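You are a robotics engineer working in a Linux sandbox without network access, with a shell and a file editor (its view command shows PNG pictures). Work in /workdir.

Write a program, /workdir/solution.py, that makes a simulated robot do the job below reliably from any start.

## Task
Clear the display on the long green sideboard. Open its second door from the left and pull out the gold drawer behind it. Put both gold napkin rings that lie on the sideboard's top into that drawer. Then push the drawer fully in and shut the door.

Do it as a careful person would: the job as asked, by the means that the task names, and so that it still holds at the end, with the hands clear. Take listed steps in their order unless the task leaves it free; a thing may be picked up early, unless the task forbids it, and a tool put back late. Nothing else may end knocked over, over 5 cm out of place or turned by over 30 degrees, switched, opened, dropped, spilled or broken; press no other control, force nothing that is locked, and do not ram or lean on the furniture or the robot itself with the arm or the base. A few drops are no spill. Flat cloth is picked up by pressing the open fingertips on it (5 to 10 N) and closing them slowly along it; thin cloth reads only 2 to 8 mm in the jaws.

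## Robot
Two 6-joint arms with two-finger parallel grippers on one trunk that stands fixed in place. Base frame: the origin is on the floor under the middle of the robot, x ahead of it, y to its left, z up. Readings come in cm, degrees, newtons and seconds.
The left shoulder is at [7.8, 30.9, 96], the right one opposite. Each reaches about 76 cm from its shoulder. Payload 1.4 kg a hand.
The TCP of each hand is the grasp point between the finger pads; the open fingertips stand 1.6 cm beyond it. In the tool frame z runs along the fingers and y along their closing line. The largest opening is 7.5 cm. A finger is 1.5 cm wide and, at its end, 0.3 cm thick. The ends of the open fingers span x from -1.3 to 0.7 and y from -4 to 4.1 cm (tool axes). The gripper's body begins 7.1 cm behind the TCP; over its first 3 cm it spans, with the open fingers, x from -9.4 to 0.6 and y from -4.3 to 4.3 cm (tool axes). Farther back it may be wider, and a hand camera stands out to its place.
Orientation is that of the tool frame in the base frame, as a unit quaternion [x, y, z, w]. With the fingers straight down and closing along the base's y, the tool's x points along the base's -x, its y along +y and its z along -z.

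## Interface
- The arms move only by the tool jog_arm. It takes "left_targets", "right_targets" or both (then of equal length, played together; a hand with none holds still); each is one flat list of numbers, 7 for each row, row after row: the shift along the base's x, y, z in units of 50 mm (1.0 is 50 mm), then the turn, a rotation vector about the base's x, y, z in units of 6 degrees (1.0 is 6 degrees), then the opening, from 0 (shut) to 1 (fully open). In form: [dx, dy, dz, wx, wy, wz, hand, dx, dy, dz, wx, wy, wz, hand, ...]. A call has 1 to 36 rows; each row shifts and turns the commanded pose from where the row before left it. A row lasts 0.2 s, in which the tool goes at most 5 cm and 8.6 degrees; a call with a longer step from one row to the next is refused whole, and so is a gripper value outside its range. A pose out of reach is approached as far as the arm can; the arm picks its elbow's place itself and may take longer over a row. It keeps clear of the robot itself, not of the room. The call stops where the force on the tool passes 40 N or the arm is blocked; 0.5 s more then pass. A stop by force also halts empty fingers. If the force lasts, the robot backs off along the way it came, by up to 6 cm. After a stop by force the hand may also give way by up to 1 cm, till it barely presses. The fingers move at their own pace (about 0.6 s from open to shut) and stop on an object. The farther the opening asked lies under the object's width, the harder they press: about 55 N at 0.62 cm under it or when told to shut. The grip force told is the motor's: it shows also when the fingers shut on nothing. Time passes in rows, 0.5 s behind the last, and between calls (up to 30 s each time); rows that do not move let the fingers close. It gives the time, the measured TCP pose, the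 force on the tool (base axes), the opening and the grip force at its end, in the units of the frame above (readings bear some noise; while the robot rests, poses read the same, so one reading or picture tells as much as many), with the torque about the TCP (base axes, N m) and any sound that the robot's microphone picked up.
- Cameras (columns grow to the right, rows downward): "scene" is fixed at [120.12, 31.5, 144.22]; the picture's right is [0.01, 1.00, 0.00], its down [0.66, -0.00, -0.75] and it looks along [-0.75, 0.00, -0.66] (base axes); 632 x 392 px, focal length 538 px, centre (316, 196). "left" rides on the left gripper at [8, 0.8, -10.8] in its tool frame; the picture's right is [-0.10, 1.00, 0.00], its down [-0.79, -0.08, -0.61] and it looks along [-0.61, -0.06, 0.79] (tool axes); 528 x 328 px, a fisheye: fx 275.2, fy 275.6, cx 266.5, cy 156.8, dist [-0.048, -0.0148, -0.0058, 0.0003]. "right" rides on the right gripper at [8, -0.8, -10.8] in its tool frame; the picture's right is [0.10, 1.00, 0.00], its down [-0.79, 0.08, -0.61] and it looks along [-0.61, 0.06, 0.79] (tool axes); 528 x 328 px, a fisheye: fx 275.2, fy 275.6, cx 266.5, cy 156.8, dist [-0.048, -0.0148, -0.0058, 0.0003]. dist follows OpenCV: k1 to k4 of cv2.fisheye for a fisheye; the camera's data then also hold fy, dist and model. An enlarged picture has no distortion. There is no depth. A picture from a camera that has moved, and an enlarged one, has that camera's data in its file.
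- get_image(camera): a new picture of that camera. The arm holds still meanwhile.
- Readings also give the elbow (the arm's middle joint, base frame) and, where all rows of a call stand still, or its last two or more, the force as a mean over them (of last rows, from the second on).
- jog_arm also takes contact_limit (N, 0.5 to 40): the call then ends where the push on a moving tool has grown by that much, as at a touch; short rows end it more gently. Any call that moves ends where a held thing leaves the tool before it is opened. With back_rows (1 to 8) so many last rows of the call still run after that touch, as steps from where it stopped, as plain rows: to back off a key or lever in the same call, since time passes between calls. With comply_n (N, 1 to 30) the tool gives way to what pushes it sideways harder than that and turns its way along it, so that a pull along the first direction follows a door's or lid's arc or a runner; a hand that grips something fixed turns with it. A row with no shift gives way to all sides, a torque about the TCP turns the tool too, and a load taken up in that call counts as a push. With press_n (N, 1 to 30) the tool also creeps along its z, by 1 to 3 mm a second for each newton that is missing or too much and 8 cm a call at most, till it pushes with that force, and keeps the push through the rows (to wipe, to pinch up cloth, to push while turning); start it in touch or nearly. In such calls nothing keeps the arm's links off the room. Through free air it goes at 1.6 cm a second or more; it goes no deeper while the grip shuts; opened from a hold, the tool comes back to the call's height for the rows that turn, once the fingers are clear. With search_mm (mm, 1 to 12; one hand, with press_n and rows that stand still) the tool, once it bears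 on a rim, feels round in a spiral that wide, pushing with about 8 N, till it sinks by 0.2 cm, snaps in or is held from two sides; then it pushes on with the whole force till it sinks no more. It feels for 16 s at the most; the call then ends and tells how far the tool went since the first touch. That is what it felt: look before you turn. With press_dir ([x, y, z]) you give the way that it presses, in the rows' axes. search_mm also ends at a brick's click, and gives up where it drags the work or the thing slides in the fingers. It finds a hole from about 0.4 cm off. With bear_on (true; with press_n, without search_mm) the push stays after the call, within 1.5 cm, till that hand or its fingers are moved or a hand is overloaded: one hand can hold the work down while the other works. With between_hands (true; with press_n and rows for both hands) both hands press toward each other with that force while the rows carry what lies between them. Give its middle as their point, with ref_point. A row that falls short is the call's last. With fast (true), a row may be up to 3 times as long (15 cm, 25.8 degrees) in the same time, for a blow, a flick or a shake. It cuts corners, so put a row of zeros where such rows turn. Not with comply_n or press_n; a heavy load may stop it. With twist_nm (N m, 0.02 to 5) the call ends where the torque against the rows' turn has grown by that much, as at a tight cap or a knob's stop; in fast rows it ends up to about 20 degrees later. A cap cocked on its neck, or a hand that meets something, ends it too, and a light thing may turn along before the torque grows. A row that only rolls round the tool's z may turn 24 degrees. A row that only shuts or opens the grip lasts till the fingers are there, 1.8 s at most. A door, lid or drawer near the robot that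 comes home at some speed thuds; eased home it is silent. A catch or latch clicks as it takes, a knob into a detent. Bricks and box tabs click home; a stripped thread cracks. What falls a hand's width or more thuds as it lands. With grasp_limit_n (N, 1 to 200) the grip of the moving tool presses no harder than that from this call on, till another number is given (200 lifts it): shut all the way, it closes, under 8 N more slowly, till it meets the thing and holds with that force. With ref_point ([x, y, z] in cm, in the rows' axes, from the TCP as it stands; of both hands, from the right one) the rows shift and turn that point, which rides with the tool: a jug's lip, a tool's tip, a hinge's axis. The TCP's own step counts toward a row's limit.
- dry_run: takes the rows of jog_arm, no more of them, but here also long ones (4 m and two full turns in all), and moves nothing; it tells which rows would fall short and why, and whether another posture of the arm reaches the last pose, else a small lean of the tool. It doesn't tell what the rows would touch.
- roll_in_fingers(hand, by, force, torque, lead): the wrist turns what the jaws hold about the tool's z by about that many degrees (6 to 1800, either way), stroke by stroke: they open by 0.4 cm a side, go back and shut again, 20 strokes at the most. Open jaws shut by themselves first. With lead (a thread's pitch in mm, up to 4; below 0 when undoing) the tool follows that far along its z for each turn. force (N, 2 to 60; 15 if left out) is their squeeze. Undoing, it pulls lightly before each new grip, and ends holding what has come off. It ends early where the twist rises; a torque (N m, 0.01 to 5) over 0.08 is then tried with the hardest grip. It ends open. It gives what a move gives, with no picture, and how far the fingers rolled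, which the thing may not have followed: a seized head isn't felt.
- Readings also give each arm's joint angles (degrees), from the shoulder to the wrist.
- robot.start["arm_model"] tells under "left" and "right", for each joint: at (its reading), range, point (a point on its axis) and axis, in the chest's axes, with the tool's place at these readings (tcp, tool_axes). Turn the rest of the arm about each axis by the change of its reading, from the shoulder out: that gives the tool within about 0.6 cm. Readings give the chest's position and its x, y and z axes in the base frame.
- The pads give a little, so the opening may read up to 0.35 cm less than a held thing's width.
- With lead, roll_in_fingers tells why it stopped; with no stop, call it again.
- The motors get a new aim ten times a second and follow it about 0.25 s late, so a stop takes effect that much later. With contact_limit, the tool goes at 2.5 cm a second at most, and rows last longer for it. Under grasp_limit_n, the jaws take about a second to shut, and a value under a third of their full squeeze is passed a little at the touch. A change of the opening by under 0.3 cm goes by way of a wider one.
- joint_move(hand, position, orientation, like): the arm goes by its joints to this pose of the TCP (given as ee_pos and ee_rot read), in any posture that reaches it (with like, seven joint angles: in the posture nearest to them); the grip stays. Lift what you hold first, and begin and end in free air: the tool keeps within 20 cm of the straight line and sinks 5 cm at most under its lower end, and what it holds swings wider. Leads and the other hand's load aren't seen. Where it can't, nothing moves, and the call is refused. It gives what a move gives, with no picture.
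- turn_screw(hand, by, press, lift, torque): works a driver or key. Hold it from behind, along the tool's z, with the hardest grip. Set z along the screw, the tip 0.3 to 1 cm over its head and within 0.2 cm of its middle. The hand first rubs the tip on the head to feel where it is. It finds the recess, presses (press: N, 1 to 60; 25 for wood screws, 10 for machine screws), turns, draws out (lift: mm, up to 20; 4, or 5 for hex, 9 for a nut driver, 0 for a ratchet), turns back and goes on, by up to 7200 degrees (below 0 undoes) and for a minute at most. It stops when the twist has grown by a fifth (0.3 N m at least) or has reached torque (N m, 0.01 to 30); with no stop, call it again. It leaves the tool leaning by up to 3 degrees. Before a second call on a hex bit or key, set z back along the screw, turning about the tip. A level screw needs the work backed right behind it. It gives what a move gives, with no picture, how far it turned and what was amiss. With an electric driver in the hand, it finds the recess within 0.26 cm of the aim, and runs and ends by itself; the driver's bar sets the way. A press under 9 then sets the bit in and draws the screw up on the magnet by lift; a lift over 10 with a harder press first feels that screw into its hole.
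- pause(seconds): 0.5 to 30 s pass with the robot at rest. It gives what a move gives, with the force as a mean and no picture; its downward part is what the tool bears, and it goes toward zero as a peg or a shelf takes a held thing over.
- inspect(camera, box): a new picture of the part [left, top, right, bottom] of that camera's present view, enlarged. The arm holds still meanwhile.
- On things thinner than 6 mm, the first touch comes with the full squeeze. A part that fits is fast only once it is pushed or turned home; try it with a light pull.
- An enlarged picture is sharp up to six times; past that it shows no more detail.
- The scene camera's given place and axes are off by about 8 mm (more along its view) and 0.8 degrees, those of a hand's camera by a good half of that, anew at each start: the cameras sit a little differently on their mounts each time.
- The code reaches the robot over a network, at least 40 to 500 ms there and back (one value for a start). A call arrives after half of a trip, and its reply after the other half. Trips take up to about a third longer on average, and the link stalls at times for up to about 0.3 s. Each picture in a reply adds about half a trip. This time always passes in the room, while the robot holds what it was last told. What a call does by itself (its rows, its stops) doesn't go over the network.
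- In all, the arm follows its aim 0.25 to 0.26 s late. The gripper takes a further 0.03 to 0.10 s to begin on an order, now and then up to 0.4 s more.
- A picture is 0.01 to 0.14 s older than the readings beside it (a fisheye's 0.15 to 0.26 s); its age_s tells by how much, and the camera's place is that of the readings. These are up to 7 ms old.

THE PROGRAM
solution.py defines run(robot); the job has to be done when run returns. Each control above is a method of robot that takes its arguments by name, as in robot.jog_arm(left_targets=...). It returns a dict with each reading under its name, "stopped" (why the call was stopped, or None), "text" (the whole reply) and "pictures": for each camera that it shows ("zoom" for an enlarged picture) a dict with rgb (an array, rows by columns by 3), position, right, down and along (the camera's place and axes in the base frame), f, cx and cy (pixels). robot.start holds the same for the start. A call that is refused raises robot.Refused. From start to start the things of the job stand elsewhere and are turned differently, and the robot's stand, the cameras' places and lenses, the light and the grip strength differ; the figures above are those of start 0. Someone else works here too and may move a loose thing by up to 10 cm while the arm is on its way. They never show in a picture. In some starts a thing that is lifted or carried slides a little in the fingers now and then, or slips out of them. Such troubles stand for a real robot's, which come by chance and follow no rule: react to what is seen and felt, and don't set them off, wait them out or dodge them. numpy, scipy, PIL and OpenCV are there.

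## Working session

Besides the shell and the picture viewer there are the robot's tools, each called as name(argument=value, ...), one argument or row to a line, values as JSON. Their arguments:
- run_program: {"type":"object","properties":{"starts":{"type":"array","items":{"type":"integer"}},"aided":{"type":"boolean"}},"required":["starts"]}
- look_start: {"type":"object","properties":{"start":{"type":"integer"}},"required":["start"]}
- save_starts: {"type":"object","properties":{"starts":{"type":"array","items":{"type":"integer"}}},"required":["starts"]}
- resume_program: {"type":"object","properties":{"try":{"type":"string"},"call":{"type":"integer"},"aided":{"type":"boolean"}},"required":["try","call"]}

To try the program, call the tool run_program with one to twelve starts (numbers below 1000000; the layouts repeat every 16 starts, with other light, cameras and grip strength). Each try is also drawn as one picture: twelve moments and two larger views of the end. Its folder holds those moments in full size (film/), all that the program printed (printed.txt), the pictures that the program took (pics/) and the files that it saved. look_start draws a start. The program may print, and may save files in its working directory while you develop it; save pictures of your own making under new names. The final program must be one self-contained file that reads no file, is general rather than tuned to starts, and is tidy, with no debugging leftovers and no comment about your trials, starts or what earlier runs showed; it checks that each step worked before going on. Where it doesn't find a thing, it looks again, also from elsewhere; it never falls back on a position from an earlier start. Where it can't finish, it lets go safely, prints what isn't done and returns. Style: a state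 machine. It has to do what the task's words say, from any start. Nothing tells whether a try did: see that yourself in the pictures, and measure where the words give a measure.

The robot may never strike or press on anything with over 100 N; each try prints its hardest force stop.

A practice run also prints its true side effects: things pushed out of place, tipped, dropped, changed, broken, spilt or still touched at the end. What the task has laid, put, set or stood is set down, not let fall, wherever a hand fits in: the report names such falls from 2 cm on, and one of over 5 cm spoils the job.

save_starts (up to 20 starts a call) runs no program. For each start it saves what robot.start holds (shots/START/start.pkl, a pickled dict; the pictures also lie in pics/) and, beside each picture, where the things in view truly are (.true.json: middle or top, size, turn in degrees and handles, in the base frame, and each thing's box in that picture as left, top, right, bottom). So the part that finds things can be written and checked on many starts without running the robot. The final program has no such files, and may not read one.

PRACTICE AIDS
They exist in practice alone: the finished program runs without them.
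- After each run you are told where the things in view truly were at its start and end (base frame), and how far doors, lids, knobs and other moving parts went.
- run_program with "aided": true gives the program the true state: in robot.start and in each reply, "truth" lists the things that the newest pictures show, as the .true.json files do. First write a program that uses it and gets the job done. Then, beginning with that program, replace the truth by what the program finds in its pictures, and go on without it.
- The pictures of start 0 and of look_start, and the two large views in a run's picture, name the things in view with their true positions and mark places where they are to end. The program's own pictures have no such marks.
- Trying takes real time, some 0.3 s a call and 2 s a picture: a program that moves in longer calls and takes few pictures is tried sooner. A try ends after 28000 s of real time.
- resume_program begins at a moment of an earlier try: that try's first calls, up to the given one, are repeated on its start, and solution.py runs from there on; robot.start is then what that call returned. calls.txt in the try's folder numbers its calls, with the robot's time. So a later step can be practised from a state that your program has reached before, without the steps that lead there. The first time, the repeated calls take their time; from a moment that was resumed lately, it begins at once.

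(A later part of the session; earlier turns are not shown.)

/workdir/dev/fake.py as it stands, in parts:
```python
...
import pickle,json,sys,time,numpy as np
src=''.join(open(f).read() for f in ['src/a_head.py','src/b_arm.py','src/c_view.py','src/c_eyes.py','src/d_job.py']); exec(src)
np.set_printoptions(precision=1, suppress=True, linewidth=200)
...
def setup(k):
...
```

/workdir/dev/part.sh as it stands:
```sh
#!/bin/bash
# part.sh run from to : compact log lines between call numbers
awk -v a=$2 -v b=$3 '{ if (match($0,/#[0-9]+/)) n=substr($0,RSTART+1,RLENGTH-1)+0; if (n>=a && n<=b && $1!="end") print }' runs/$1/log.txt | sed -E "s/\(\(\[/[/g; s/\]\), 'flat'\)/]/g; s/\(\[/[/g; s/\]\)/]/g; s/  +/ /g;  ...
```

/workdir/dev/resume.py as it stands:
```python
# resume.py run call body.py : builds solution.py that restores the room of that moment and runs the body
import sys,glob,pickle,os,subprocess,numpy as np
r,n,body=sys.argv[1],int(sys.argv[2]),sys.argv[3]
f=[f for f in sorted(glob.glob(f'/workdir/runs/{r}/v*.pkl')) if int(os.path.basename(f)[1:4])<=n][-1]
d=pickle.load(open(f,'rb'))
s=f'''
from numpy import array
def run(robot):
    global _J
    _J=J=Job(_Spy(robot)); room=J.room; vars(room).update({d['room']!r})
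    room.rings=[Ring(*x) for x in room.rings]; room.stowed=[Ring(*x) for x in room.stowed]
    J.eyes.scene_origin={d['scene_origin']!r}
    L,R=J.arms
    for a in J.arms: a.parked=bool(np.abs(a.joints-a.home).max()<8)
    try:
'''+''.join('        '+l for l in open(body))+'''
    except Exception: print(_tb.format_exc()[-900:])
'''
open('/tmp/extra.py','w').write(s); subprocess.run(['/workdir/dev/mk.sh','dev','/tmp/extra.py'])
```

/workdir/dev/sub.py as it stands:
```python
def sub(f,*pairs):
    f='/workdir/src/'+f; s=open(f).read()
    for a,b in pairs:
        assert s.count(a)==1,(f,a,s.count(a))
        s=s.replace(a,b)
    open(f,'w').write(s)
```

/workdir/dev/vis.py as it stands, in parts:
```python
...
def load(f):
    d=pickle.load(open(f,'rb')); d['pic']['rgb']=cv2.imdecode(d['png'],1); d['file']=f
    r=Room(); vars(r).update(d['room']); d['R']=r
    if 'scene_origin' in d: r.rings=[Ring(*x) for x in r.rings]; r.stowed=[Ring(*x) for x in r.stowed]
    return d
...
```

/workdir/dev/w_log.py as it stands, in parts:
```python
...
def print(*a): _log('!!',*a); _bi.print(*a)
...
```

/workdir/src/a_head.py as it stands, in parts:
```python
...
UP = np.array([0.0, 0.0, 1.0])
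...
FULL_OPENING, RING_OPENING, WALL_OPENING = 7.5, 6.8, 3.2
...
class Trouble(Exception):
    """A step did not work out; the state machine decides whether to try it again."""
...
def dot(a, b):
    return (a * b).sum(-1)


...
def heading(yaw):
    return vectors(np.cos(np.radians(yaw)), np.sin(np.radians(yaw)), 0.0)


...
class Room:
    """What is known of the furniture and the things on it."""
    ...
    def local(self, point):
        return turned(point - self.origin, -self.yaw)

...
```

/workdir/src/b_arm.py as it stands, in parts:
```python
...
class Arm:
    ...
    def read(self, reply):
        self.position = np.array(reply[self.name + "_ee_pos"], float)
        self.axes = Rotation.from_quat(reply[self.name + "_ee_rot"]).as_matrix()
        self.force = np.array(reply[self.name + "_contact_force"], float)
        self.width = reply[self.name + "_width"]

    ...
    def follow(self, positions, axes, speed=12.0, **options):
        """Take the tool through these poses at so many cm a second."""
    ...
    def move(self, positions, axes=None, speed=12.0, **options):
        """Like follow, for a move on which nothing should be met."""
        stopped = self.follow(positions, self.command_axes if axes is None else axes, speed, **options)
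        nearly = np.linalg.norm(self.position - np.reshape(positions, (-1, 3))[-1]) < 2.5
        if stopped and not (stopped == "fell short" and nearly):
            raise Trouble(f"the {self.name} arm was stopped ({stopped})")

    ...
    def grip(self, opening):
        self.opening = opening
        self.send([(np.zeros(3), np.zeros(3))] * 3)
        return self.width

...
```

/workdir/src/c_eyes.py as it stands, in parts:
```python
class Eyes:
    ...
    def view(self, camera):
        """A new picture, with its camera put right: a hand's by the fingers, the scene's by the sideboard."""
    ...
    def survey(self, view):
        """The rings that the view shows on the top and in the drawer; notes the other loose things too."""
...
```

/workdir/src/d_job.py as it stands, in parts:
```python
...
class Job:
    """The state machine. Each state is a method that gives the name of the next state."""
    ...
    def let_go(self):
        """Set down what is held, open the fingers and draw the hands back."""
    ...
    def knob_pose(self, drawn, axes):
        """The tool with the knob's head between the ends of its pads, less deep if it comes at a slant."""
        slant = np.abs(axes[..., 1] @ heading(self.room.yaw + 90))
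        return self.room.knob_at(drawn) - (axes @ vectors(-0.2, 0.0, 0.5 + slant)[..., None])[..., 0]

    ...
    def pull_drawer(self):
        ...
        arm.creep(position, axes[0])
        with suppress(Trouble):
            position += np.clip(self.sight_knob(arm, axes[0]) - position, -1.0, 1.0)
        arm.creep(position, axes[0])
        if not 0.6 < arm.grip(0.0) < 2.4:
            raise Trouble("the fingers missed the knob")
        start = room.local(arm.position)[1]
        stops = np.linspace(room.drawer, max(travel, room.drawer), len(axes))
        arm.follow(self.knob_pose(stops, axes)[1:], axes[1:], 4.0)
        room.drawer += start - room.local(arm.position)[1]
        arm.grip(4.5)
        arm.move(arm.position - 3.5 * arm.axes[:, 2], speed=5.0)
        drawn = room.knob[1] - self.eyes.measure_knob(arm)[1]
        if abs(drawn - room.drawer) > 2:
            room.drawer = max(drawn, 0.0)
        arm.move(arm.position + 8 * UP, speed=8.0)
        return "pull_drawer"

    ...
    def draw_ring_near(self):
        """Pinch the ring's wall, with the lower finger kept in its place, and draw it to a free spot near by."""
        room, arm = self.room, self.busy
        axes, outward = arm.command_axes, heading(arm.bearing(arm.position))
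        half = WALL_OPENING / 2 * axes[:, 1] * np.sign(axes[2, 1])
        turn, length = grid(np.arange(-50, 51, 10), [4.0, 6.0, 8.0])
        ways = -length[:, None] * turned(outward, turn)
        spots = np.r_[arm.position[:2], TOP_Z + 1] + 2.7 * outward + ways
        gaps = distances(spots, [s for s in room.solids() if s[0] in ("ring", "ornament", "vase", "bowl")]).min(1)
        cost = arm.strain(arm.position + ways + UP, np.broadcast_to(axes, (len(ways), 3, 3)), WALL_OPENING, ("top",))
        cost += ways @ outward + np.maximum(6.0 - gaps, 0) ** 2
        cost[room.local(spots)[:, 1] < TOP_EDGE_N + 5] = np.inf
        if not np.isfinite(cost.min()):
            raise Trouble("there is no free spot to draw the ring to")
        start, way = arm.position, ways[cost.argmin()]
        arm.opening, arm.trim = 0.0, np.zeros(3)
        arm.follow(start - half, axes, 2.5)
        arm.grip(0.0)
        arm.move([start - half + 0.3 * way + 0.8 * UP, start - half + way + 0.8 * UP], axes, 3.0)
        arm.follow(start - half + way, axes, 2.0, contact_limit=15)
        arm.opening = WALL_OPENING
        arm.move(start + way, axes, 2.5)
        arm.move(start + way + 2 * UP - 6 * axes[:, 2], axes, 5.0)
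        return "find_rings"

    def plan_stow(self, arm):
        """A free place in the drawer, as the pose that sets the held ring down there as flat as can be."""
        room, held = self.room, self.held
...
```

```bash
cd /workdir && dev/part.sh 024_start26 126 160 170; grep -h "door_angle" runs/0[12]*/log.txt | awk '$5 ~ /^\[-?0\.[0-9]*,/ {printf "%s ", $4}'; echo; dev/part.sh 024_start10 60 100 150
```

```text
 #126 261s r n=12 [43.6 -27.8 72.7] lag [0.3 0.1 0.2] F [1. -2. 1.] w 0.0 t25 e128 
 #127 264s r n=12 [34.8 -25.3 72.7] lag [0.3 0.2 0.2] F [3. -3. 4.] w 0.0 t26 e115 
 #128 270s r n=25 [18.1 -27. 72.7] lag [0.2 0.3 0.4] F [5. -4. 3.] w 0.0 t36 e104 
 #129 274s r n=17 [10.1 -16.8 72.1] lag [0. -0.3 0.3] F [2. -3. 2.] w 0.0 t60 e87 
 #130 279s r n=24 [17. -2.7 72.2] lag [-0.1 0.2 0.5] F [-0. 0. -1.] w 0.0 t72 e69 ['heard: click']
 #132 289s r n=45 [23. -0.9 71.1] lag [0.2 -0.3 -0.4] F [-2. 1. -3.] w 0.0 t71 e71 
 #133 292s r n=8 [22.9 0.3 72.] lag [0.1 -0.1 0.4] F [1. -3. 2.] w 0.0 t71 e69 
 #134 293s r n=6 [22.9 1.1 72.6] lag [0.1 -0.1 1.] F [3. -8. 5.] w 0.0 t72 e66 
 #135 295s r n=6 [22.7 1.1 72.5] lag [0. 0. 0.] F [-1. -1. 0.] w 0.0 t72 e66 ['stopped in row 4 (right hand): the force on the tool changed']
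 #136 297s r n=13 [22.5 1.1 72.4] lag [0. 0. 0.] F [1. -0. 0.] w 0.0 t71 e65 ['stopped in row 6 (right hand): the force on the tool changed']
 #137 299s r n=8 [22.9 -1.2 78.9] lag [0.5 0.3 -0.6] F [-2. 4. -4.] w 0.0 t71 e79 
== check_door_shut #137
 #138 304s r n=22 [11. -11.5 89.4] lag [0.3 -0. 0.] F [-5. 6. 2.] w 7.48 t40 e38 
 -- door_angle #140 2.58 [-0.0, -0.0]
== shut_door #140
 #141 311s r n=23 [65.9 -46.8 96.9] lag [0.5 0.3 -0.1] F [3. 4. 2.] w 7.48 t3 e101 
 #142 316s l n=15 [11.1 -6. 78.] lag [-0.5 -0.1 0.] F [-2. -5. 5.] w 0.0 t70 e99 
 #143 319s l n=13 [11.3 -5.8 72.] lag [-0.3 0.1 0.] F [-2. -2. 4.] w 0.0 t70 e93 
 #144 320s l n=4 [11.2 -3.1 72.5] lag [0.1 0.1 0.5] F [-1. -3. 2.] w 0.0 t72 e87 
 #146 330s l n=43 [6.1 -0.5 72.1] lag [0.3 0.1 0.5] F [1. -3. 2.] w 0.0 t72 e84 
 #147 332s l n=8 [6.1 -0.3 71.5] lag [0. 0. 0.] F [1. 2. 2.] w 0.0 t70 e82 ['stopped in row 8 (left hand): the force on the tool changed ']
 #148 336s l n=12 [6.3 -0.4 70.9] lag [0. 0. 0.] F [-1. 0. 1.] w 0.0 t68 e81 ['stopped in row 12 (left hand): the force on the tool changed']
 #149 338s l n=8 [6.1 -2.7 77.5] lag [-0.2 0.2 -0.4] F [1. 4. -5.] w 0.0 t69 e93 
== check_door_shut #149
 #150 344s l n=25 [-1.8 -8.6 93.8] lag [-0.1 0.3 -0.3] F [1. 0. -1.] w 7.46 t20 e35 
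 -- door_angle #152 0.11 [-0.0, -0.0]
 #153 348s l n=10 [-13.9 -38.8 97.] lag [-0.3 0.4 0.1] F [1. 5. 3.] w 7.46 t3 e101 
!! The job is done.
0.009442885738641181 -0.01955044915438149 -0.09121742493499008 0.013771434055450456 -0.048861115514938123 0.030792224672709766 0.08928488317298308 0.0913932345779673 -0.15970929353810318 -1.2272227137792158 0.020279150067083283 0.02515713530805319 0.022100028535695995 -0.6844485020322506 -0.017071278588194766 -0.004365563779119782 0.02700592704262207 -0.033930566792252564 0.10013556354188723 0.04147350861951851 0.044482111399204216 -0.09135704091444337 1.1722950010402127 0.008324019875096116 -1.4205786270244194 0.01982237520648531 -0.10215398569664846 -0.017793117282733636 0.3564813509034972 -0.15230149087101788 -0.06100609615460784 -0.15326126184173847 0.04042235196144114 2.5811160095719954 0.11773131791874038 -0.03741596174537732 
 -- survey #61 [[[16.1, 10., 74.8]], []] T [[17.6, 9.7, 77.2], [-7.6, 15., 77.2]]
== find_rings #61
 -- survey #63 [[[16.1, 10.2, 74.8]], []] T [[17.6, 9.7, 77.2], [-7.6, 15., 77.2]]
== pick_ring #63
 #64 131s r n=20 [65.4 -46.6 97.] lag [0.3 0.4 0.] F [1. 3. 2.] w 7.5 t3 e101 
 #65 134s l n=16 [13.7 4.5 84.8] lag [-0.2 -0.2 0.4] F [-3. -6. 3.] w 6.75 t66 e60 
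 -- ring #67 [17.7 8.8 78.2]  T [[17.6, 9.7, 77.2], [-7.6, 15., 77.2]]
== pick_ring #67
 #68 137s l n=1 [15.2 3.2 84.] lag [-0.3 -0.3 -0.1] F [-2. -5. -1.] w 6.75 t63 e59 
 -- ring #70 [17.7 8.7 78.1]  T [[17.6, 9.7, 77.2], [-7.6, 15., 77.2]]
 #71 140s l n=4 [16.4 6.2 82.2] lag [-0.2 0.1 0.7] F [-7. -14. 3.] w 6.75 t64 e44 
 #72 140s l n=1 [16.6 6.1 81.5] lag [-0.3 0. 0.6] F [-3. -6. 3.] w 6.75 t63 e44 
 -- ring #74 [17.5 8.5 78.]  T [[17.6, 9.7, 77.2], [-7.6, 15., 77.2]]
 #75 144s l n=8 [17.6 8.3 78.8] lag [0. 0.2 0.8] F [-5. -16. 2.] w 6.75 t64 e26 
 #76 146s l n=3 [17.7 8.3 78.8] lag [0.1 0.3 0.8] F [-0. 0. 0.] w 4.59 t64 e26 
== stow_ring #76
 #77 148s l n=5 [17.1 7.2 81.1] lag [-0.2 -0.3 -1.7] F [5. 11. -4.] w 4.59 t62 e34 
 #78 151s l n=15 [18.2 -6. 68.2] lag [-0.1 -0.2 -0.3] F [-5. -6. 5.] w 4.59 t53 e63 
 #79 153s l n=6 [18.6 -5.1 66.9] lag [0.3 0.6 1.2] F [-3. -4. 4.] w 4.59 t55 e60 
 #80 154s l n=3 [18.6 -5.2 66.8] lag [0.3 0.5 1.1] F [-2. -4. 4.] w 6.19 t55 e61 
 #81 156s l n=8 [18.3 -5.8 76.7] lag [-0. -0. -0.7] F [1. 3. -2.] w 6.19 t54 e67 
== check_ring #81
 #82 158s l n=6 [16.9 -12.4 80.6] lag [0.2 -0.2 -0.5] F [-3. -6. -0.] w 7.5 t20 e43 
 -- survey #84 [[[-8.4, 13.6, 76.3]], [[18.6, -4.4, 66.]]] T [[18.2, -3.9, 65.2], [-7.6, 15., 77.2]]
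== find_rings #84
 -- survey #86 [[[-8.3, 13.6, 76.3]], [[18.6, -4.5, 66.1]]] T [[18.2, -3.9, 65.2], [-7.6, 15., 77.2]]
== pick_ring #86
 #87 167s l n=24 [-9.4 8.1 84.2] lag [0.1 0. 0.4] F [-0. -4. 2.] w 6.78 t60 e55 
 -- ring #89 [-7.7 14.1 78.1]  T [[18.2, -3.9, 65.2], [-7.6, 15., 77.2]]
== pick_ring #89
 #90 169s l n=1 [-9. 8.7 84.3] lag [-0.1 0.1 0.5] F [0. -13. 2.] w 6.78 t61 e53 
 -- ring #92 [-7.5 14.2 78.1]  T [[18.2, -3.9, 65.2], [-7.6, 15., 77.2]]
 #93 172s l n=4 [-8.2 11.5 82.1] lag [-0.1 -0. 0.7] F [0. -11. 1.] w 6.78 t61 e38 
 #94 173s l n=1 [-8. 11.5 81.4] lag [-0. -0.1 0.6] F [-1. -8. 2.] w 6.78 t61 e38 
 -- ring #96 [-7.7 14. 78.]  T [[18.2, -3.9, 65.2], [-7.6, 15., 77.2]]
 #97 176s l n=7 [-7.7 14. 78.8] lag [-0. 0.4 0.8] F [-1. -12. 2.] w 6.78 t61 e14 
 #98 177s l n=1 [-7.8 13.8 78.2] lag [-0. 0.5 0.3] F [-0. 16. -3.] w 6.78 t62 e19 
 #99 178s l n=1 [-7.7 13.6 78.2] lag [0.1 0.5 -0.] F [-0. 17. -4.] w 6.78 t61 e20 
 #100 179s l n=3 [-7.5 13.4 78.2] lag [0.2 0.3 -0.1] F [-1. 10. 2.] w 4.4 t61 e21 
== stow_ring #100
```

```bash
cd /workdir && cat > /tmp/e.py <<'E'
exec(open('/workdir/dev/sub.py').read())
sub('d_job.py',('''        arm.follow(self.knob_pose(stops, axes)[1:], axes[1:], 4.0)
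''','''        positions, inward = self.knob_pose(stops, axes), heading(room.yaw + 90)
        if not arm.follow(positions[1:], axes[1:], 4.0):
            arm.follow(positions[-1] - max(dot(arm.position - positions[-1], inward), 0.0) * inward, axes[-1], 4.0)
'''))
E
python3 /tmp/e.py; cat > /tmp/body.py <<'E'
J.done={'open the door','pull out the drawer'}
g=Job.grasps
def only(s,arm,ring):
    for x in g(s,arm,ring):
        yield x if (x.by_wall or s.visits['draw_ring_near']) else x._replace(cost=x.cost+np.inf)
Job.grasps=only
state='find_rings'
while state not in('push_drawer','end'):
    J.visits[state]+=1
    if J.visits[state]>8: break
    try: state=getattr(J,state)()
    except Trouble as t: print(state,t); J.let_go(); state='find_rings'
    if state=='draw_ring_near': J.eyes.view(J.busy.name)
E
python3 dev/resume.py 024_start10 84 /tmp/body.py
```

```text
(no output)
```

resume_program(
  try="024_start10",
  call=84,
  aided=true,
)

```text
start 10: the program ran to its end; ended at 267 s after 79 calls; force stops 1, the hardest at 40 N; side effects: none; picture: runs/025_start10/film.png
truly, at the start (base frame, cm): second sideboard door middle [66.7, -2.3, 48.4], turned to 0.0 degrees (shut 0.0, open 100.0); napkin ring middle [73.6, 2.0, 77.2], turned 128.0 degrees; napkin ring middle [78.8, 27.2, 77.2], turned -45.0 degrees
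truly, at the end (base frame, cm): second sideboard door middle [41.7, -26.5, 48.4], turned to 89.6 degrees (shut 0.0, open 100.0); coaster drawer middle [69.2, -0.9, 64.8], slid to 20.53 (shut 0.0, open 28.0); napkin ring middle [60.0, 1.3, 65.2], turned 151.0 degrees; inner drawer top [67.3, -0.9, 64.0], turned -90.0 degrees; napkin ring middle [60.8, -6.3, 65.2], turned -153.0 degrees; marble coaster middle [61.5, 15.0, 64.4], turned -90.0 degrees; marble coaster middle [61.5, -16.8, 64.4], turned -90.0 degrees
truly, parts that move: second sideboard door turns from 0 (shut) to 100 (open) degrees: 0 at the start, 0 to 89.6 on the way, 89.6 at the end; first sideboard door turns from 0 (shut) to 108 (open) degrees: 0 at the start, 0 to 0 on the way, 0 at the end; coaster drawer slides from 0 (shut) to 280 (open) mm: 205.3 at the start, 205.3 to 205.3 on the way, 205.3 at the end; napkin drawer slides from 0 (shut) to 280 (open) mm: 0 at the start, 0 to 0 on the way, 0 at the end; left lamp price tag turns from -2 (shut) to 150 (open) degrees: -0 at the start, -0 to -0 on the way, -0 at the end
```

```bash
cd /workdir && dev/part.sh 025_start10 0 80 190; ls runs/025_start10/v*
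```

```text
== find_rings #0
 -- survey #2 [[[-8.3, 13.6, 76.2]], [[18.6, -4.4, 66.]]] T [[18.2, -3.9, 65.2], [-7.6, 15., 77.2]]
== pick_ring #2
 #3 167s l n=26 [-6.9 7.6 86.2] lag [0. 0.4 1.3] F [-0. 2. 1.] w 3.22 t45 e52 
 -- ring #5 [-7.4 15. 78.3]  T [[18.2, -3.9, 65.2], [-7.6, 15., 77.2]]
== pick_ring #5
 #6 170s l n=1 [-6.4 8.5 85.6] lag [-0.4 0. 0.8] F [-0. -1. -1.] w 3.22 t46 e50 
 -- ring #8 [-7.1 15. 78.4]  T [[18.2, -3.9, 65.2], [-7.6, 15., 77.2]]
 #9 172s l n=3 [-6.3 10.9 83.6] lag [-0.3 0.2 1.2] F [-1. -15. 2.] w 3.22 t47 e39 
 #10 173s l n=1 [-6.1 10.9 83.] lag [-0.2 0.4 1.6] F [0. 1. 2.] w 3.22 t47 e39 
 #11 174s l n=1 [-6.1 10.8 82.2] lag [-0.3 0.4 1.3] F [0. -2. 2.] w 3.22 t47 e40 
 -- ring #13 [-7.3 14.9 78.2]  T [[18.2, -3.9, 65.2], [-7.6, 15., 77.2]]
 #14 177s l n=7 [-6.3 12.6 79.3] lag [-0. 0.4 1.3] F [-1. -15. 3.] w 3.22 t47 e27 
== draw_ring_near #16
 #17 180s l n=2 [-6. 12.4 78.5] lag [0. 0. 0.] F [0. -0. -0.] w 0.0 t48 e29 ['stopped in row 2 (left hand): the force on the tool passed its limit at 40 N (the readings are from after the st
 #18 181s l n=3 [-6. 12.4 78.5] lag [-0. -0. -0.] F [-0. -1. 0.] w 0.0 t48 e29 
 #19 184s l n=15 [-10.1 4.7 78.1] lag [0.5 -0.2 -0.8] F [1. 6. -2.] w 0.0 t45 e67 
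 #20 186s l n=3 [-10.3 4.7 78.1] lag [0.2 -0.2 -0.1] F [2. -5. 3.] w 0.0 t45 e67 
 #21 187s l n=4 [-10.7 5.8 79.5] lag [0.1 -0.2 0.2] F [0. -6. 2.] w 3.19 t46 e63 
 #22 189s l n=8 [-10.1 1.5 84.4] lag [-0.1 -0.3 -1.] F [-1. 5. -3.] w 3.19 t45 e78 
== find_rings #22
 -- survey #24 [[[-7.7, 16.4, 78.5]], []] T [[18.2, -3.9, 65.2], [-7.6, 16.3, 77.2]]
== pick_ring #24
 #25 192s l n=3 [-6.3 9. 84.6] lag [-0.1 -0.4 0.1] F [-1. -12. 2.] w 3.19 t50 e53 
 -- ring #27 [-7.3 16.2 78.3]  T [[18.2, -3.9, 65.2], [-7.6, 16.3, 77.2]]
 #28 194s l n=3 [-6.3 11.4 82.5] lag [-0.1 -0.3 0.3] F [-0. -12. 2.] w 3.19 t50 e40 
 #29 195s l n=1 [-6.2 11.7 82.3] lag [-0.1 -0.3 0.3] F [0. -15. 2.] w 3.19 t50 e38 
 -- ring #31 [-7.5 16.3 78.2]  T [[18.2, -3.9, 65.2], [-7.6, 16.3, 77.2]]
 #32 199s l n=7 [-6.5 13.8 79.6] lag [0.2 -0.2 0.3] F [-0. -10. 2.] w 3.19 t50 e21 
== draw_ring_near #34
 #35 201s l n=4 [-6.3 12.9 78.] lag [-0. 0.1 -0.3] F [-1. 11. -2.] w 0.0 t50 e31 
 #36 203s l n=3 [-6.3 12.9 78.] lag [-0. 0.1 -0.4] F [0. 9. -2.] w 0.0 t50 e30 
 #37 206s l n=14 [-6.7 4.3 78.] lag [0.1 -0.4 -1.2] F [0. 7. -3.] w 0.0 t48 e72 
 #38 207s l n=3 [-6.7 4.4 78.] lag [0. -0.3 -0.3] F [1. 2. 0.] w 0.0 t49 e72 
 #39 209s l n=4 [-6.9 5.3 79.2] lag [0.1 -0.4 -0.4] F [-0. -4. 1.] w 3.19 t49 e69 
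 #40 211s l n=8 [-6.4 0.9 84.4] lag [-0.2 -0.3 -1.] F [-0. 5. -2.] w 3.19 t49 e84 
== find_rings #40
 -- survey #42 [[[-7.4, 17.1, 78.5]], []] T [[18.2, -3.9, 65.2], [-7.6, 17.3, 77.2]]
== pick_ring #42
 #43 214s l n=3 [-5.9 9.5 84.2] lag [-0.1 -0.4 0.] F [-1. -12. 2.] w 3.19 t52 e53 
 -- ring #45 [-7.2 17.1 78.3]  T [[18.2, -3.9, 65.2], [-7.6, 17.3, 77.2]]
 #46 216s l n=3 [-6. 12.2 82.5] lag [0. -0.3 0.3] F [-1. -13. 1.] w 3.19 t52 e39 
 -- ring #48 [-7.5 17.3 78.2]  T [[18.2, -3.9, 65.2], [-7.6, 17.3, 77.2]]
 #49 220s l n=8 [-6.6 14.5 79.9] lag [0.2 -0.2 0.4] F [-1. -12. 2.] w 3.19 t52 e18 
 #50 220s l n=1 [-6.8 14.7 79.6] lag [0.2 -0.1 0.4] F [0. -12. 2.] w 3.19 t52 e16 
== draw_ring_near #52
 #53 223s l n=3 [-6.6 14.1 79.1] lag [0.1 0.4 0.8] F [-1. 11. 0.] w 0.36 t54 e28 
 #54 224s l n=3 [-6.6 14.1 79.1] lag [0.1 0.4 0.8] F [1. 9. -0.] w 0.36 t54 e28 
 #55 228s l n=14 [-7. 6. 79.1] lag [0.1 0.3 -0.] F [1. 9. -0.] w 0.36 t53 e70 
 #56 229s l n=3 [-7.1 5.9 79.] lag [-0. 0.2 0.7] F [1. -2. 3.] w 0.36 t53 e70 
 #57 230s l n=4 [-7.1 6.5 79.7] lag [0.1 -0.2 0.1] F [0. -5. 2.] w 3.16 t52 e67 
 #58 232s l n=8 [-6.6 1.7 83.9] lag [-0.1 -0.3 -1.4] F [-1. 4. -4.] w 3.16 t50 e83 
== find_rings #58
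 -- survey #60 [[[-7.6, 11.2, 78.4]], []] T [[18.2, -3.9, 65.2], [-7.9, 11.4, 77.2]]
== pick_ring #60
 #61 239s l n=22 [-7.6 5.4 83.6] lag [0.2 -0.5 0.1] F [-0. -10. 1.] w 6.75 t54 e60 
 -- ring #63 [-8. 10.8 77.9]  T [[18.2, -3.9, 65.2], [-7.9, 11.4, 77.2]]
 #64 242s l n=3 [-7.9 8. 81.4] lag [0.2 -0.2 0.2] F [-1. -13. 2.] w 6.75 t55 e50 
 -- ring #66 [-8.2 10.8 77.8]  T [[18.2, -3.9, 65.2], [-7.9, 11.4, 77.2]]
 #67 245s l n=7 [-7.9 10.2 78.7] lag [0.2 -0.2 0.1] F [0. -9. 2.] w 6.75 t55 e37 
 #68 246s l n=3 [-8. 10.2 78.8] lag [0.2 -0.1 0.2] F [-0. -8. 2.] w 4.31 t55 e37 
== stow_ring #68
 #69 248s l n=4 [-8. 9.5 80.6] lag [-0. -0.7 -2.1] F [-1. 15. -4.] w 4.31 t53 e38 
 #70 254s l n=26 [23.9 -5.1 68.] lag [-0.4 -0.7 -0.7] F [-4. -7. 2.] w 4.31 t43 e31 
 #71 255s l n=1 [24.6 -4. 69.1] lag [-0. -0.2 -0.1] F [-6. -10. 3.] w 4.31 t45 e25 
 #72 257s l n=6 [24.8 -3.8 67.3] lag [0.2 0.1 0.8] F [-4. -8. 4.] w 4.31 t46 e21 
 #73 258s l n=3 [24.8 -3.8 66.9] lag [0.2 0.1 0.4] F [-1. -3. 2.] w 5.91 t45 e20 
 #74 260s l n=8 [24.6 -4.4 76.4] lag [-0. -0.6 -1.8] F [4. 7. -4.] w 5.91 t44 e27 
== check_ring #74
 #75 264s l n=15 [18.9 -13.5 84.8] lag [0. -0.5 -1.] F [3. 4. 0.] w 7.5 t20 e36 
 -- survey #77 [[], [[26.3, -3.4, 66.], [18.9, -4.8, 66.1]]] T [[18.2, -3.9, 65.2], [25.8, -3.1, 65.2]]
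== find_rings #77
 -- survey #79 [[], [[26.4, -3.3, 65.9], [18.9, -4.8, 66.2]]] T [[18.2, -3.9, 65.2], [25.8, -3.1, 65.2]]
runs/025_start10/v002_find_rings.pkl
runs/025_start10/v005_pick_ring.pkl
runs/025_start10/v008_pick_ring.pkl
runs/025_start10/v013_pick_ring.pkl
runs/025_start10/v016_pick_ring.pkl
runs/025_start10/v024_find_rings.pkl
runs/025_start10/v027_pick_ring.pkl
runs/025_start10/v031_pick_ring.pkl
runs/025_start10/v034_pick_ring.pkl
runs/025_start10/v042_find_rings.pkl
runs/025_start10/v045_pick_ring.pkl
runs/025_start10/v048_pick_ring.pkl
runs/025_start10/v052_pick_ring.pkl
runs/025_start10/v060_find_rings.pkl
runs/025_start10/v063_pick_ring.pkl
runs/025_start10/v066_pick_ring.pkl
runs/025_start10/v077_check_ring.pkl
runs/025_start10/v079_find_rings.pkl
```

```bash
cd /workdir && python3 - <<'E'
import pickle,glob,cv2,numpy as np
T=[]
for n in (16,34,52):
    d=pickle.load(open(glob.glob(f'/workdir/runs/025_start10/v{n:03d}*')[0],'rb')); im=cv2.imdecode(d['png'],1)[70:270,170:370]
    T.append(cv2.resize(im[...,::-1],None,fx=1.8,fy=1.8,interpolation=cv2.INTER_CUBIC))
cv2.imwrite('/workdir/v/a.png',np.hstack(T))
E
```

```text
(no output)
```

View /workdir/v/a.png

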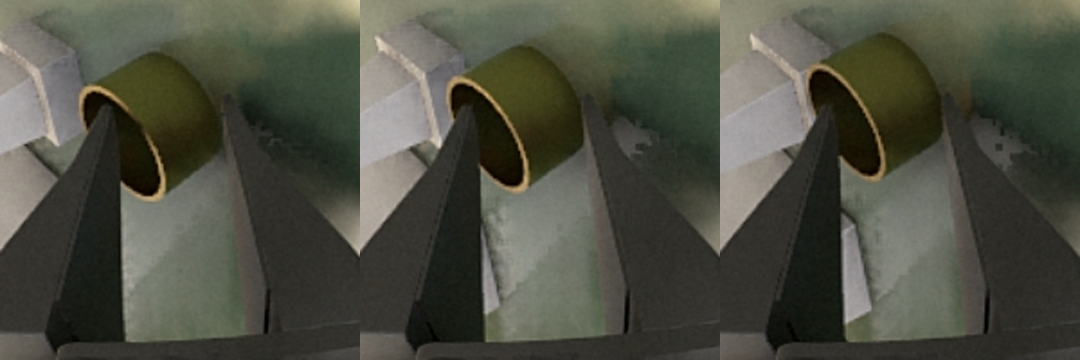

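```bash
cd /workdir && cat > /tmp/e.py <<'E'
exec(open('/workdir/dev/sub.py').read())
sub('d_job.py',('''        start, way = arm.position, ways[cost.argmin()]
        arm.opening, arm.trim = 0.0, np.zeros(3)
        arm.follow(start - half, axes, 2.5)
        arm.grip(0.0)
        arm.move([start - half + 0.3 * way + 0.8 * UP, start - half + way + 0.8 * UP], axes, 3.0)
        arm.follow(start - half + way, axes, 2.0, contact_limit=15)
        arm.opening = WALL_OPENING
        arm.move(start + way, axes, 2.5)
        arm.move(start + way + 2 * UP - 6 * axes[:, 2], axes, 5.0)
''','''        start, way = arm.position, ways[cost.argmin()]
        for share in (0.25, 0.5, 0.75):
            arm.opening, arm.trim = WALL_OPENING * (1 - share), arm.command - arm.position
            arm.follow(start - share * half, axes, 2.5)
        if arm.grip(0.0) < 0.1:
            raise Trouble("the fingers missed the ring's wall")
        pinched, arm.trim = arm.position, np.zeros(3)
        arm.move([pinched + 0.3 * way + 0.8 * UP, pinched + way + 0.8 * UP], axes, 3.0)
        arm.follow(pinched + way, axes, 2.0, contact_limit=15)
        arm.opening = WALL_OPENING
        arm.move(start + way, axes, 2.5)
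        arm.move(start + way + 2 * UP - 6 * axes[:, 2], axes, 5.0)
'''))
E
python3 /tmp/e.py; cat > /tmp/body.py <<'E'
J.done={'open the door','pull out the drawer'}
g=Job.grasps
def only(s,arm,ring):
    for x in g(s,arm,ring):
        yield x if x.by_wall else x._replace(cost=x.cost+np.inf)
Job.grasps=only
state='find_rings'
while state not in('push_drawer','end'):
    J.visits[state]+=1
    if J.visits[state]>4: break
    try: nxt=getattr(J,state)()
    except Trouble as t: print(state,t); J.let_go(); nxt='find_rings'
    if state=='draw_ring_near': J.eyes.survey(J.eyes.view(J.busy.name)); break
    state=nxt
E
python3 dev/resume.py 024_start10 84 /tmp/body.py; grep -n "check_ring" runs/024_start42/log.txt runs/024_start26/log.txt | head; grep -A3 "== check_ring" runs/024_start42/log.txt runs/024_start26/log.txt | grep survey | cut -c1-90
```

```text
runs/024_start42/log.txt:90:== check_ring #83
runs/024_start42/log.txt:93:   end check_ring cpu 0.3 door 90.5 drawer 21.6 true [89.1, 20.12]
runs/024_start42/log.txt:113:== check_ring #102
runs/024_start42/log.txt:116:   end check_ring cpu 1.3 door 90.5 drawer 21.6 true [89.1, 20.13]
runs/024_start26/log.txt:90:== check_ring #83
runs/024_start26/log.txt:93:   end check_ring cpu 0.3 door 90.5 drawer 22.2 true [89.2, 20.83]
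runs/024_start26/log.txt:113:== check_ring #102
runs/024_start26/log.txt:116:   end check_ring cpu 0.5 door 90.5 drawer 22.2 true [89.2, 20.83]
runs/024_start42/log.txt- -- survey #86 [[(([-7.9, 13.9, 76.3]), 'flat')], [(([18.7, -4.8,
runs/024_start42/log.txt- -- survey #105 [[], [(([19.2, -5.1, 65.6]), 'flat'), (([26.3, -3
runs/024_start26/log.txt- -- survey #86 [[(([-8.1, 14.3, 75.9]), 'flat')], [(([18.8, -5.3,
runs/024_start26/log.txt- -- survey #105 [[], [(([26.2, -2.1, 66.2]), 'flat'), (([18.6, -5
```

resume_program(
  try="024_start10",
  call=84,
  aided=true,
)

```text
start 10: the program ran to its end; ended at 185 s after 21 calls; force stops 0; side effects: none; picture: runs/026_start10/film.png
truly, at the start (base frame, cm): second sideboard door middle [66.7, -2.3, 48.4], turned to 0.0 degrees (shut 0.0, open 100.0); napkin ring middle [73.6, 2.0, 77.2], turned 128.0 degrees; napkin ring middle [78.8, 27.2, 77.2], turned -45.0 degrees
truly, at the end (base frame, cm): second sideboard door middle [41.7, -26.5, 48.4], turned to 89.6 degrees (shut 0.0, open 100.0); coaster drawer middle [69.2, -0.9, 64.8], slid to 20.53 (shut 0.0, open 28.0); napkin ring middle [60.0, 1.3, 65.2], turned 151.0 degrees; napkin ring middle [79.8, 27.1, 77.2], turned -62.0 degrees; small marble obelisk middle [87.0, 29.6, 80.5], turned -90.0 degrees; marble coaster middle [61.5, 15.0, 64.4], turned -90.0 degrees; left marble lamp middle [91.2, 45.2, 114.3], turned -90.0 degrees; napkin drawer middle [89.8, 47.0, 64.8], slid to 0.0 (shut 0.0, open 28.0); left lamp price tag middle [91.2, 39.4, 111.6], turned to -0.0 degrees (shut -2.0, open 150.0); first sideboard door middle [66.7, 49.3, 48.4], turned to 0.0 degrees (shut 0.0, open 108.0)
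truly, parts that move: second sideboard door turns from 0 (shut) to 100 (open) degrees: 0 at the start, 0 to 89.6 on the way, 89.6 at the end; coaster drawer slides from 0 (shut) to 280 (open) mm: 205.3 at the start, 205.3 to 205.3 on the way, 205.3 at the end; napkin drawer slides from 0 (shut) to 280 (open) mm: 0 at the start, 0 to 0 on the way, 0 at the end; left lamp price tag turns from -2 (shut) to 150 (open) degrees: -0 at the start, -0 to -0 on the way, -0 at the end; first sideboard door turns from 0 (shut) to 108 (open) degrees: 0 at the start, 0 to 0 on the way, 0 at the end
draw_ring_near the fingers missed the ring's wall
```

```bash
cd /workdir && dev/part.sh 026_start10 8 80 150; python3 - <<'E'
import pickle,glob,cv2,numpy as np,os
print(os.listdir('/workdir/runs/026_start10/film'))
E
```

```text
 -- ring #8 [-7.2 15. 78.3]  T [[18.2, -3.9, 65.2], [-7.6, 15., 77.2]]
 #9 172s l n=3 [-6.3 10.9 83.5] lag [-0.2 0.2 1.1] F [0. -14. 1.] w 3.22 t47 e38 
 #10 173s l n=1 [-6.2 10.9 82.9] lag [-0.1 0.3 1.5] F [1. 1. 2.] w 3.22 t47 e38 
 #11 174s l n=1 [-6.2 10.8 82.2] lag [-0.2 0.3 1.3] F [1. 4. 2.] w 3.22 t47 e39 
 -- ring #13 [-7.4 15. 78.2]  T [[18.2, -3.9, 65.2], [-7.6, 15., 77.2]]
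 #14 177s l n=7 [-6.4 12.6 79.2] lag [0.1 0.2 1.2] F [0. -12. 2.] w 3.22 t47 e26 
== draw_ring_near #14
 #15 178s l n=1 [-6.4 12.8 79.4] lag [0.1 0.7 1.6] F [0. -4. 3.] w 2.41 t48 e25 
 #16 179s l n=3 [-6.3 12.9 79.6] lag [0.1 1.5 2.7] F [0. 13. -0.] w 1.65 t51 e32 
 #17 181s l n=4 [-6.4 12.5 79.8] lag [-0. 2.3 4.1] F [1. 11. -0.] w 0.9 t53 e39 
 #18 182s l n=3 [-6.4 11.2 77.9] lag [-0.1 0.9 2.2] F [0. -1. 2.] w 0.0 t49 e40 
!! draw_ring_near the fingers missed the ring's wall
 #19 184s l n=8 [-6.6 11.1 83.8] lag [-0.1 -0.1 -1.] F [0. 0. -3.] w 0.0 t48 e38 
 -- survey #21 [[[-7.5, 16.1, 78.4]], []] T [[18.2, -3.9, 65.2], [-7.5, 16., 77.2]]
['10_185s.png', '03_168s.png', '09_178s.png', '08_178s.png', '06_178s.png', '01_159s.png', '00_159s.png', '05_168s.png', '02_168s.png', '04_168s.png', '07_178s.png', '11_185s.png']
```

```bash
cd /workdir && cat dev/t_moved.py; cat dev/t_env.py | head -30
```

```text
__name__='x'
exec(open('/workdir/dev/vis.py').read())
for r in sys.argv[1:]:
    k=int(r.split('start')[1]); seen=[]; R=None
    try: st,T,R=shot(k%16 if k>55 else k)
    except Exception as e: pass
    for f in sorted(glob.glob(f'{r}/v*.pkl')):
        d=pickle.load(open(f,'rb'))
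        for t in d['truth'] or []:
            if t['name']=='napkin ring' and t['centre'][2]>75:
                c=np.array(t['centre'])
                if all(np.linalg.norm(c-s[1])>1.5 for s in seen): seen.append((os.path.basename(f)[1:4],c))
    print(r[5:],' | '.join('%s %s r%.0f'%(n,(R.local(c)[:2].round(0) if R.origin is not None else c[:2]),min(np.linalg.norm(c[:2]-[6,s]) for s in(30,-30))) for n,c in seen))
import sys; sys.argv=['x']; __name__='x'
exec(open('dev/fake.py').read())
for k in (11,10):
    st=setup(k); J=Job(Fake(st)); R=J.room; R.origin=ORG*[1,1,0]; R.yaw=YAW; R.door=88; R.drawer=22; R.ornaments=ORN
    c0=RINGS[0].centre if k==11 else RINGS[1].centre; arm=J.arms[0]; b=arm.bearing(c0)+(0 if k==10 else 1)
    for r in np.arange(69,79,1.):
        c=arm.foot+r*heading(b); c[2]=77.25; t=time.time(); g=J.plan_pick(Ring(c,UP))
        print(k,r,R.local(c)[:2],'%.0f'%g.cost,'wall' if g.by_wall else g.short,'tilt %.0f elbow %.0f'%(np.degrees(np.arccos(-g.axes[2,2])),g.arm.solve(J.grasp_pose(g.ring,g),g.axes)[2]),'%.1fs'%(time.time()-t))
```

```bash
cd /workdir && python3 dev/t_moved.py $(ls -d runs/0* | grep -vE "00[0-6]|02[156]") 2>&1 | awk -F'|' 'NF>2' | cut -c1-170; python3 dev/t_env.py; cat > /tmp/t4.py <<'E'
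import sys; sys.argv=['x']; __name__='x'
exec(open('/workdir/dev/fake.py').read())
for k in range(16):
    st=setup(k); R=Room(); R.origin=ORG*[1,1,0]; R.yaw=YAW
    print(k,[(R.local(r.centre)[:2].round(0).tolist(),round(min(np.linalg.norm(r.centre[:2]-[6,s]) for s in(30,-30)))) for r in RINGS])
E
python3 /tmp/t4.py
```

```text
007_start0 003 [-1. 10.] r49 | 003 [-7. 17.] r51 | 085 [-4. 15.] r51
007_start3 003 [17. 14.] r57 | 003 [8. 8.] r46 | 073 [24.  7.] r60
012_start21 002 [ 6. 15.] r59 | 002 [-3. 16.] r57 | 058 [ 0. 22.] r63
012_start25 002 [ 5. 17.] r43 | 002 [-4. 20.] r40 | 086 [ 8. 26.] r51
013_start24 002 [ 8. 16.] r58 | 002 [-5. 16.] r52 | 095 [ 9. 19.] r62 | 111 [14. 22.] r67 | 147 [18. 25.] r72
013_start27 002 [31. 12.] r66 | 002 [13. 13.] r56 | 061 [36. 16.] r74
019_start32 002 [-1. 10.] r49 | 002 [-7. 17.] r51 | 085 [ 4. 16.] r56
11 69.0 [32.3 14.2] 9 0.0 tilt 60 elbow 25 0.2s
11 70.0 [33.  14.9] 15 0.0 tilt 63 elbow 21 0.2s
11 71.0 [33.7 15.6] 25 0.8 tilt 63 elbow 18 0.1s
11 72.0 [34.4 16.3] 56 wall tilt 50 elbow 32 0.1s
11 73.0 [35.2 17. ] 59 wall tilt 52 elbow 28 0.1s
11 74.0 [35.9 17.7] 62 wall tilt 56 elbow 29 0.1s
11 75.0 [36.6 18.4] inf 0.0 tilt 0 elbow -204 0.1s
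11 76.0 [37.3 19.1] inf 0.0 tilt 0 elbow -215 0.1s
11 77.0 [38.  19.8] inf 0.0 tilt 0 elbow -226 0.1s
11 78.0 [38.7 20.5] inf 0.0 tilt 0 elbow -238 0.1s
10 69.0 [-7.6 10.6] 3 0.0 tilt 54 elbow 31 0.2s
10 70.0 [-7.6 11.6] 4 0.0 tilt 57 elbow 28 0.2s
10 71.0 [-7.6 12.6] 7 0.0 tilt 57 elbow 20 0.2s
10 72.0 [-7.5 13.6] 12 0.0 tilt 60 elbow 13 0.1s
10 73.0 [-7.5 14.6] 21 0.4 tilt 63 elbow 16 0.1s
10 74.0 [-7.5 15.6] 56 wall tilt 50 elbow 23 0.1s
10 75.0 [-7.4 16.6] 59 wall tilt 54 elbow 24 0.1s
10 76.0 [-7.4 17.6] 61 wall tilt 56 elbow 19 0.1s
10 77.0 [-7.3 18.6] 65 wall tilt 60 elbow 17 0.1s
10 78.0 [-7.3 19.6] inf 0.0 tilt 0 elbow -238 0.1s
0 [([-1.0, 10.0], 49), ([-7.0, 17.0], 51)]
1 [([18.0, 12.0], 62), ([-2.0, 16.0], 57)]
2 [([8.0, 15.0], 49), ([-11.0, 9.0], 32)]
3 [([17.0, 14.0], 57), ([8.0, 8.0], 46)]
4 [([21.0, 14.0], 60), ([-1.0, 5.0], 37)]
5 [([6.0, 15.0], 59), ([-3.0, 16.0], 57)]
6 [([9.0, 5.0], 50), ([-6.0, 15.0], 49)]
7 [([16.0, 7.0], 56), ([2.0, 15.0], 53)]
8 [([8.0, 16.0], 58), ([-5.0, 16.0], 52)]
9 [([5.0, 17.0], 43), ([-4.0, 20.0], 40)]
10 [([18.0, 9.0], 73), ([-7.0, 15.0], 73)]
11 [([31.0, 12.0], 66), ([13.0, 13.0], 56)]
12 [([2.0, 16.0], 55), ([-8.0, 13.0], 49)]
13 [([22.0, 14.0], 65), ([28.0, 7.0], 66)]
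14 [([10.0, 13.0], 57), ([-7.0, 14.0], 50)]
15 [([27.0, 12.0], 63), ([19.0, 6.0], 53)]
```

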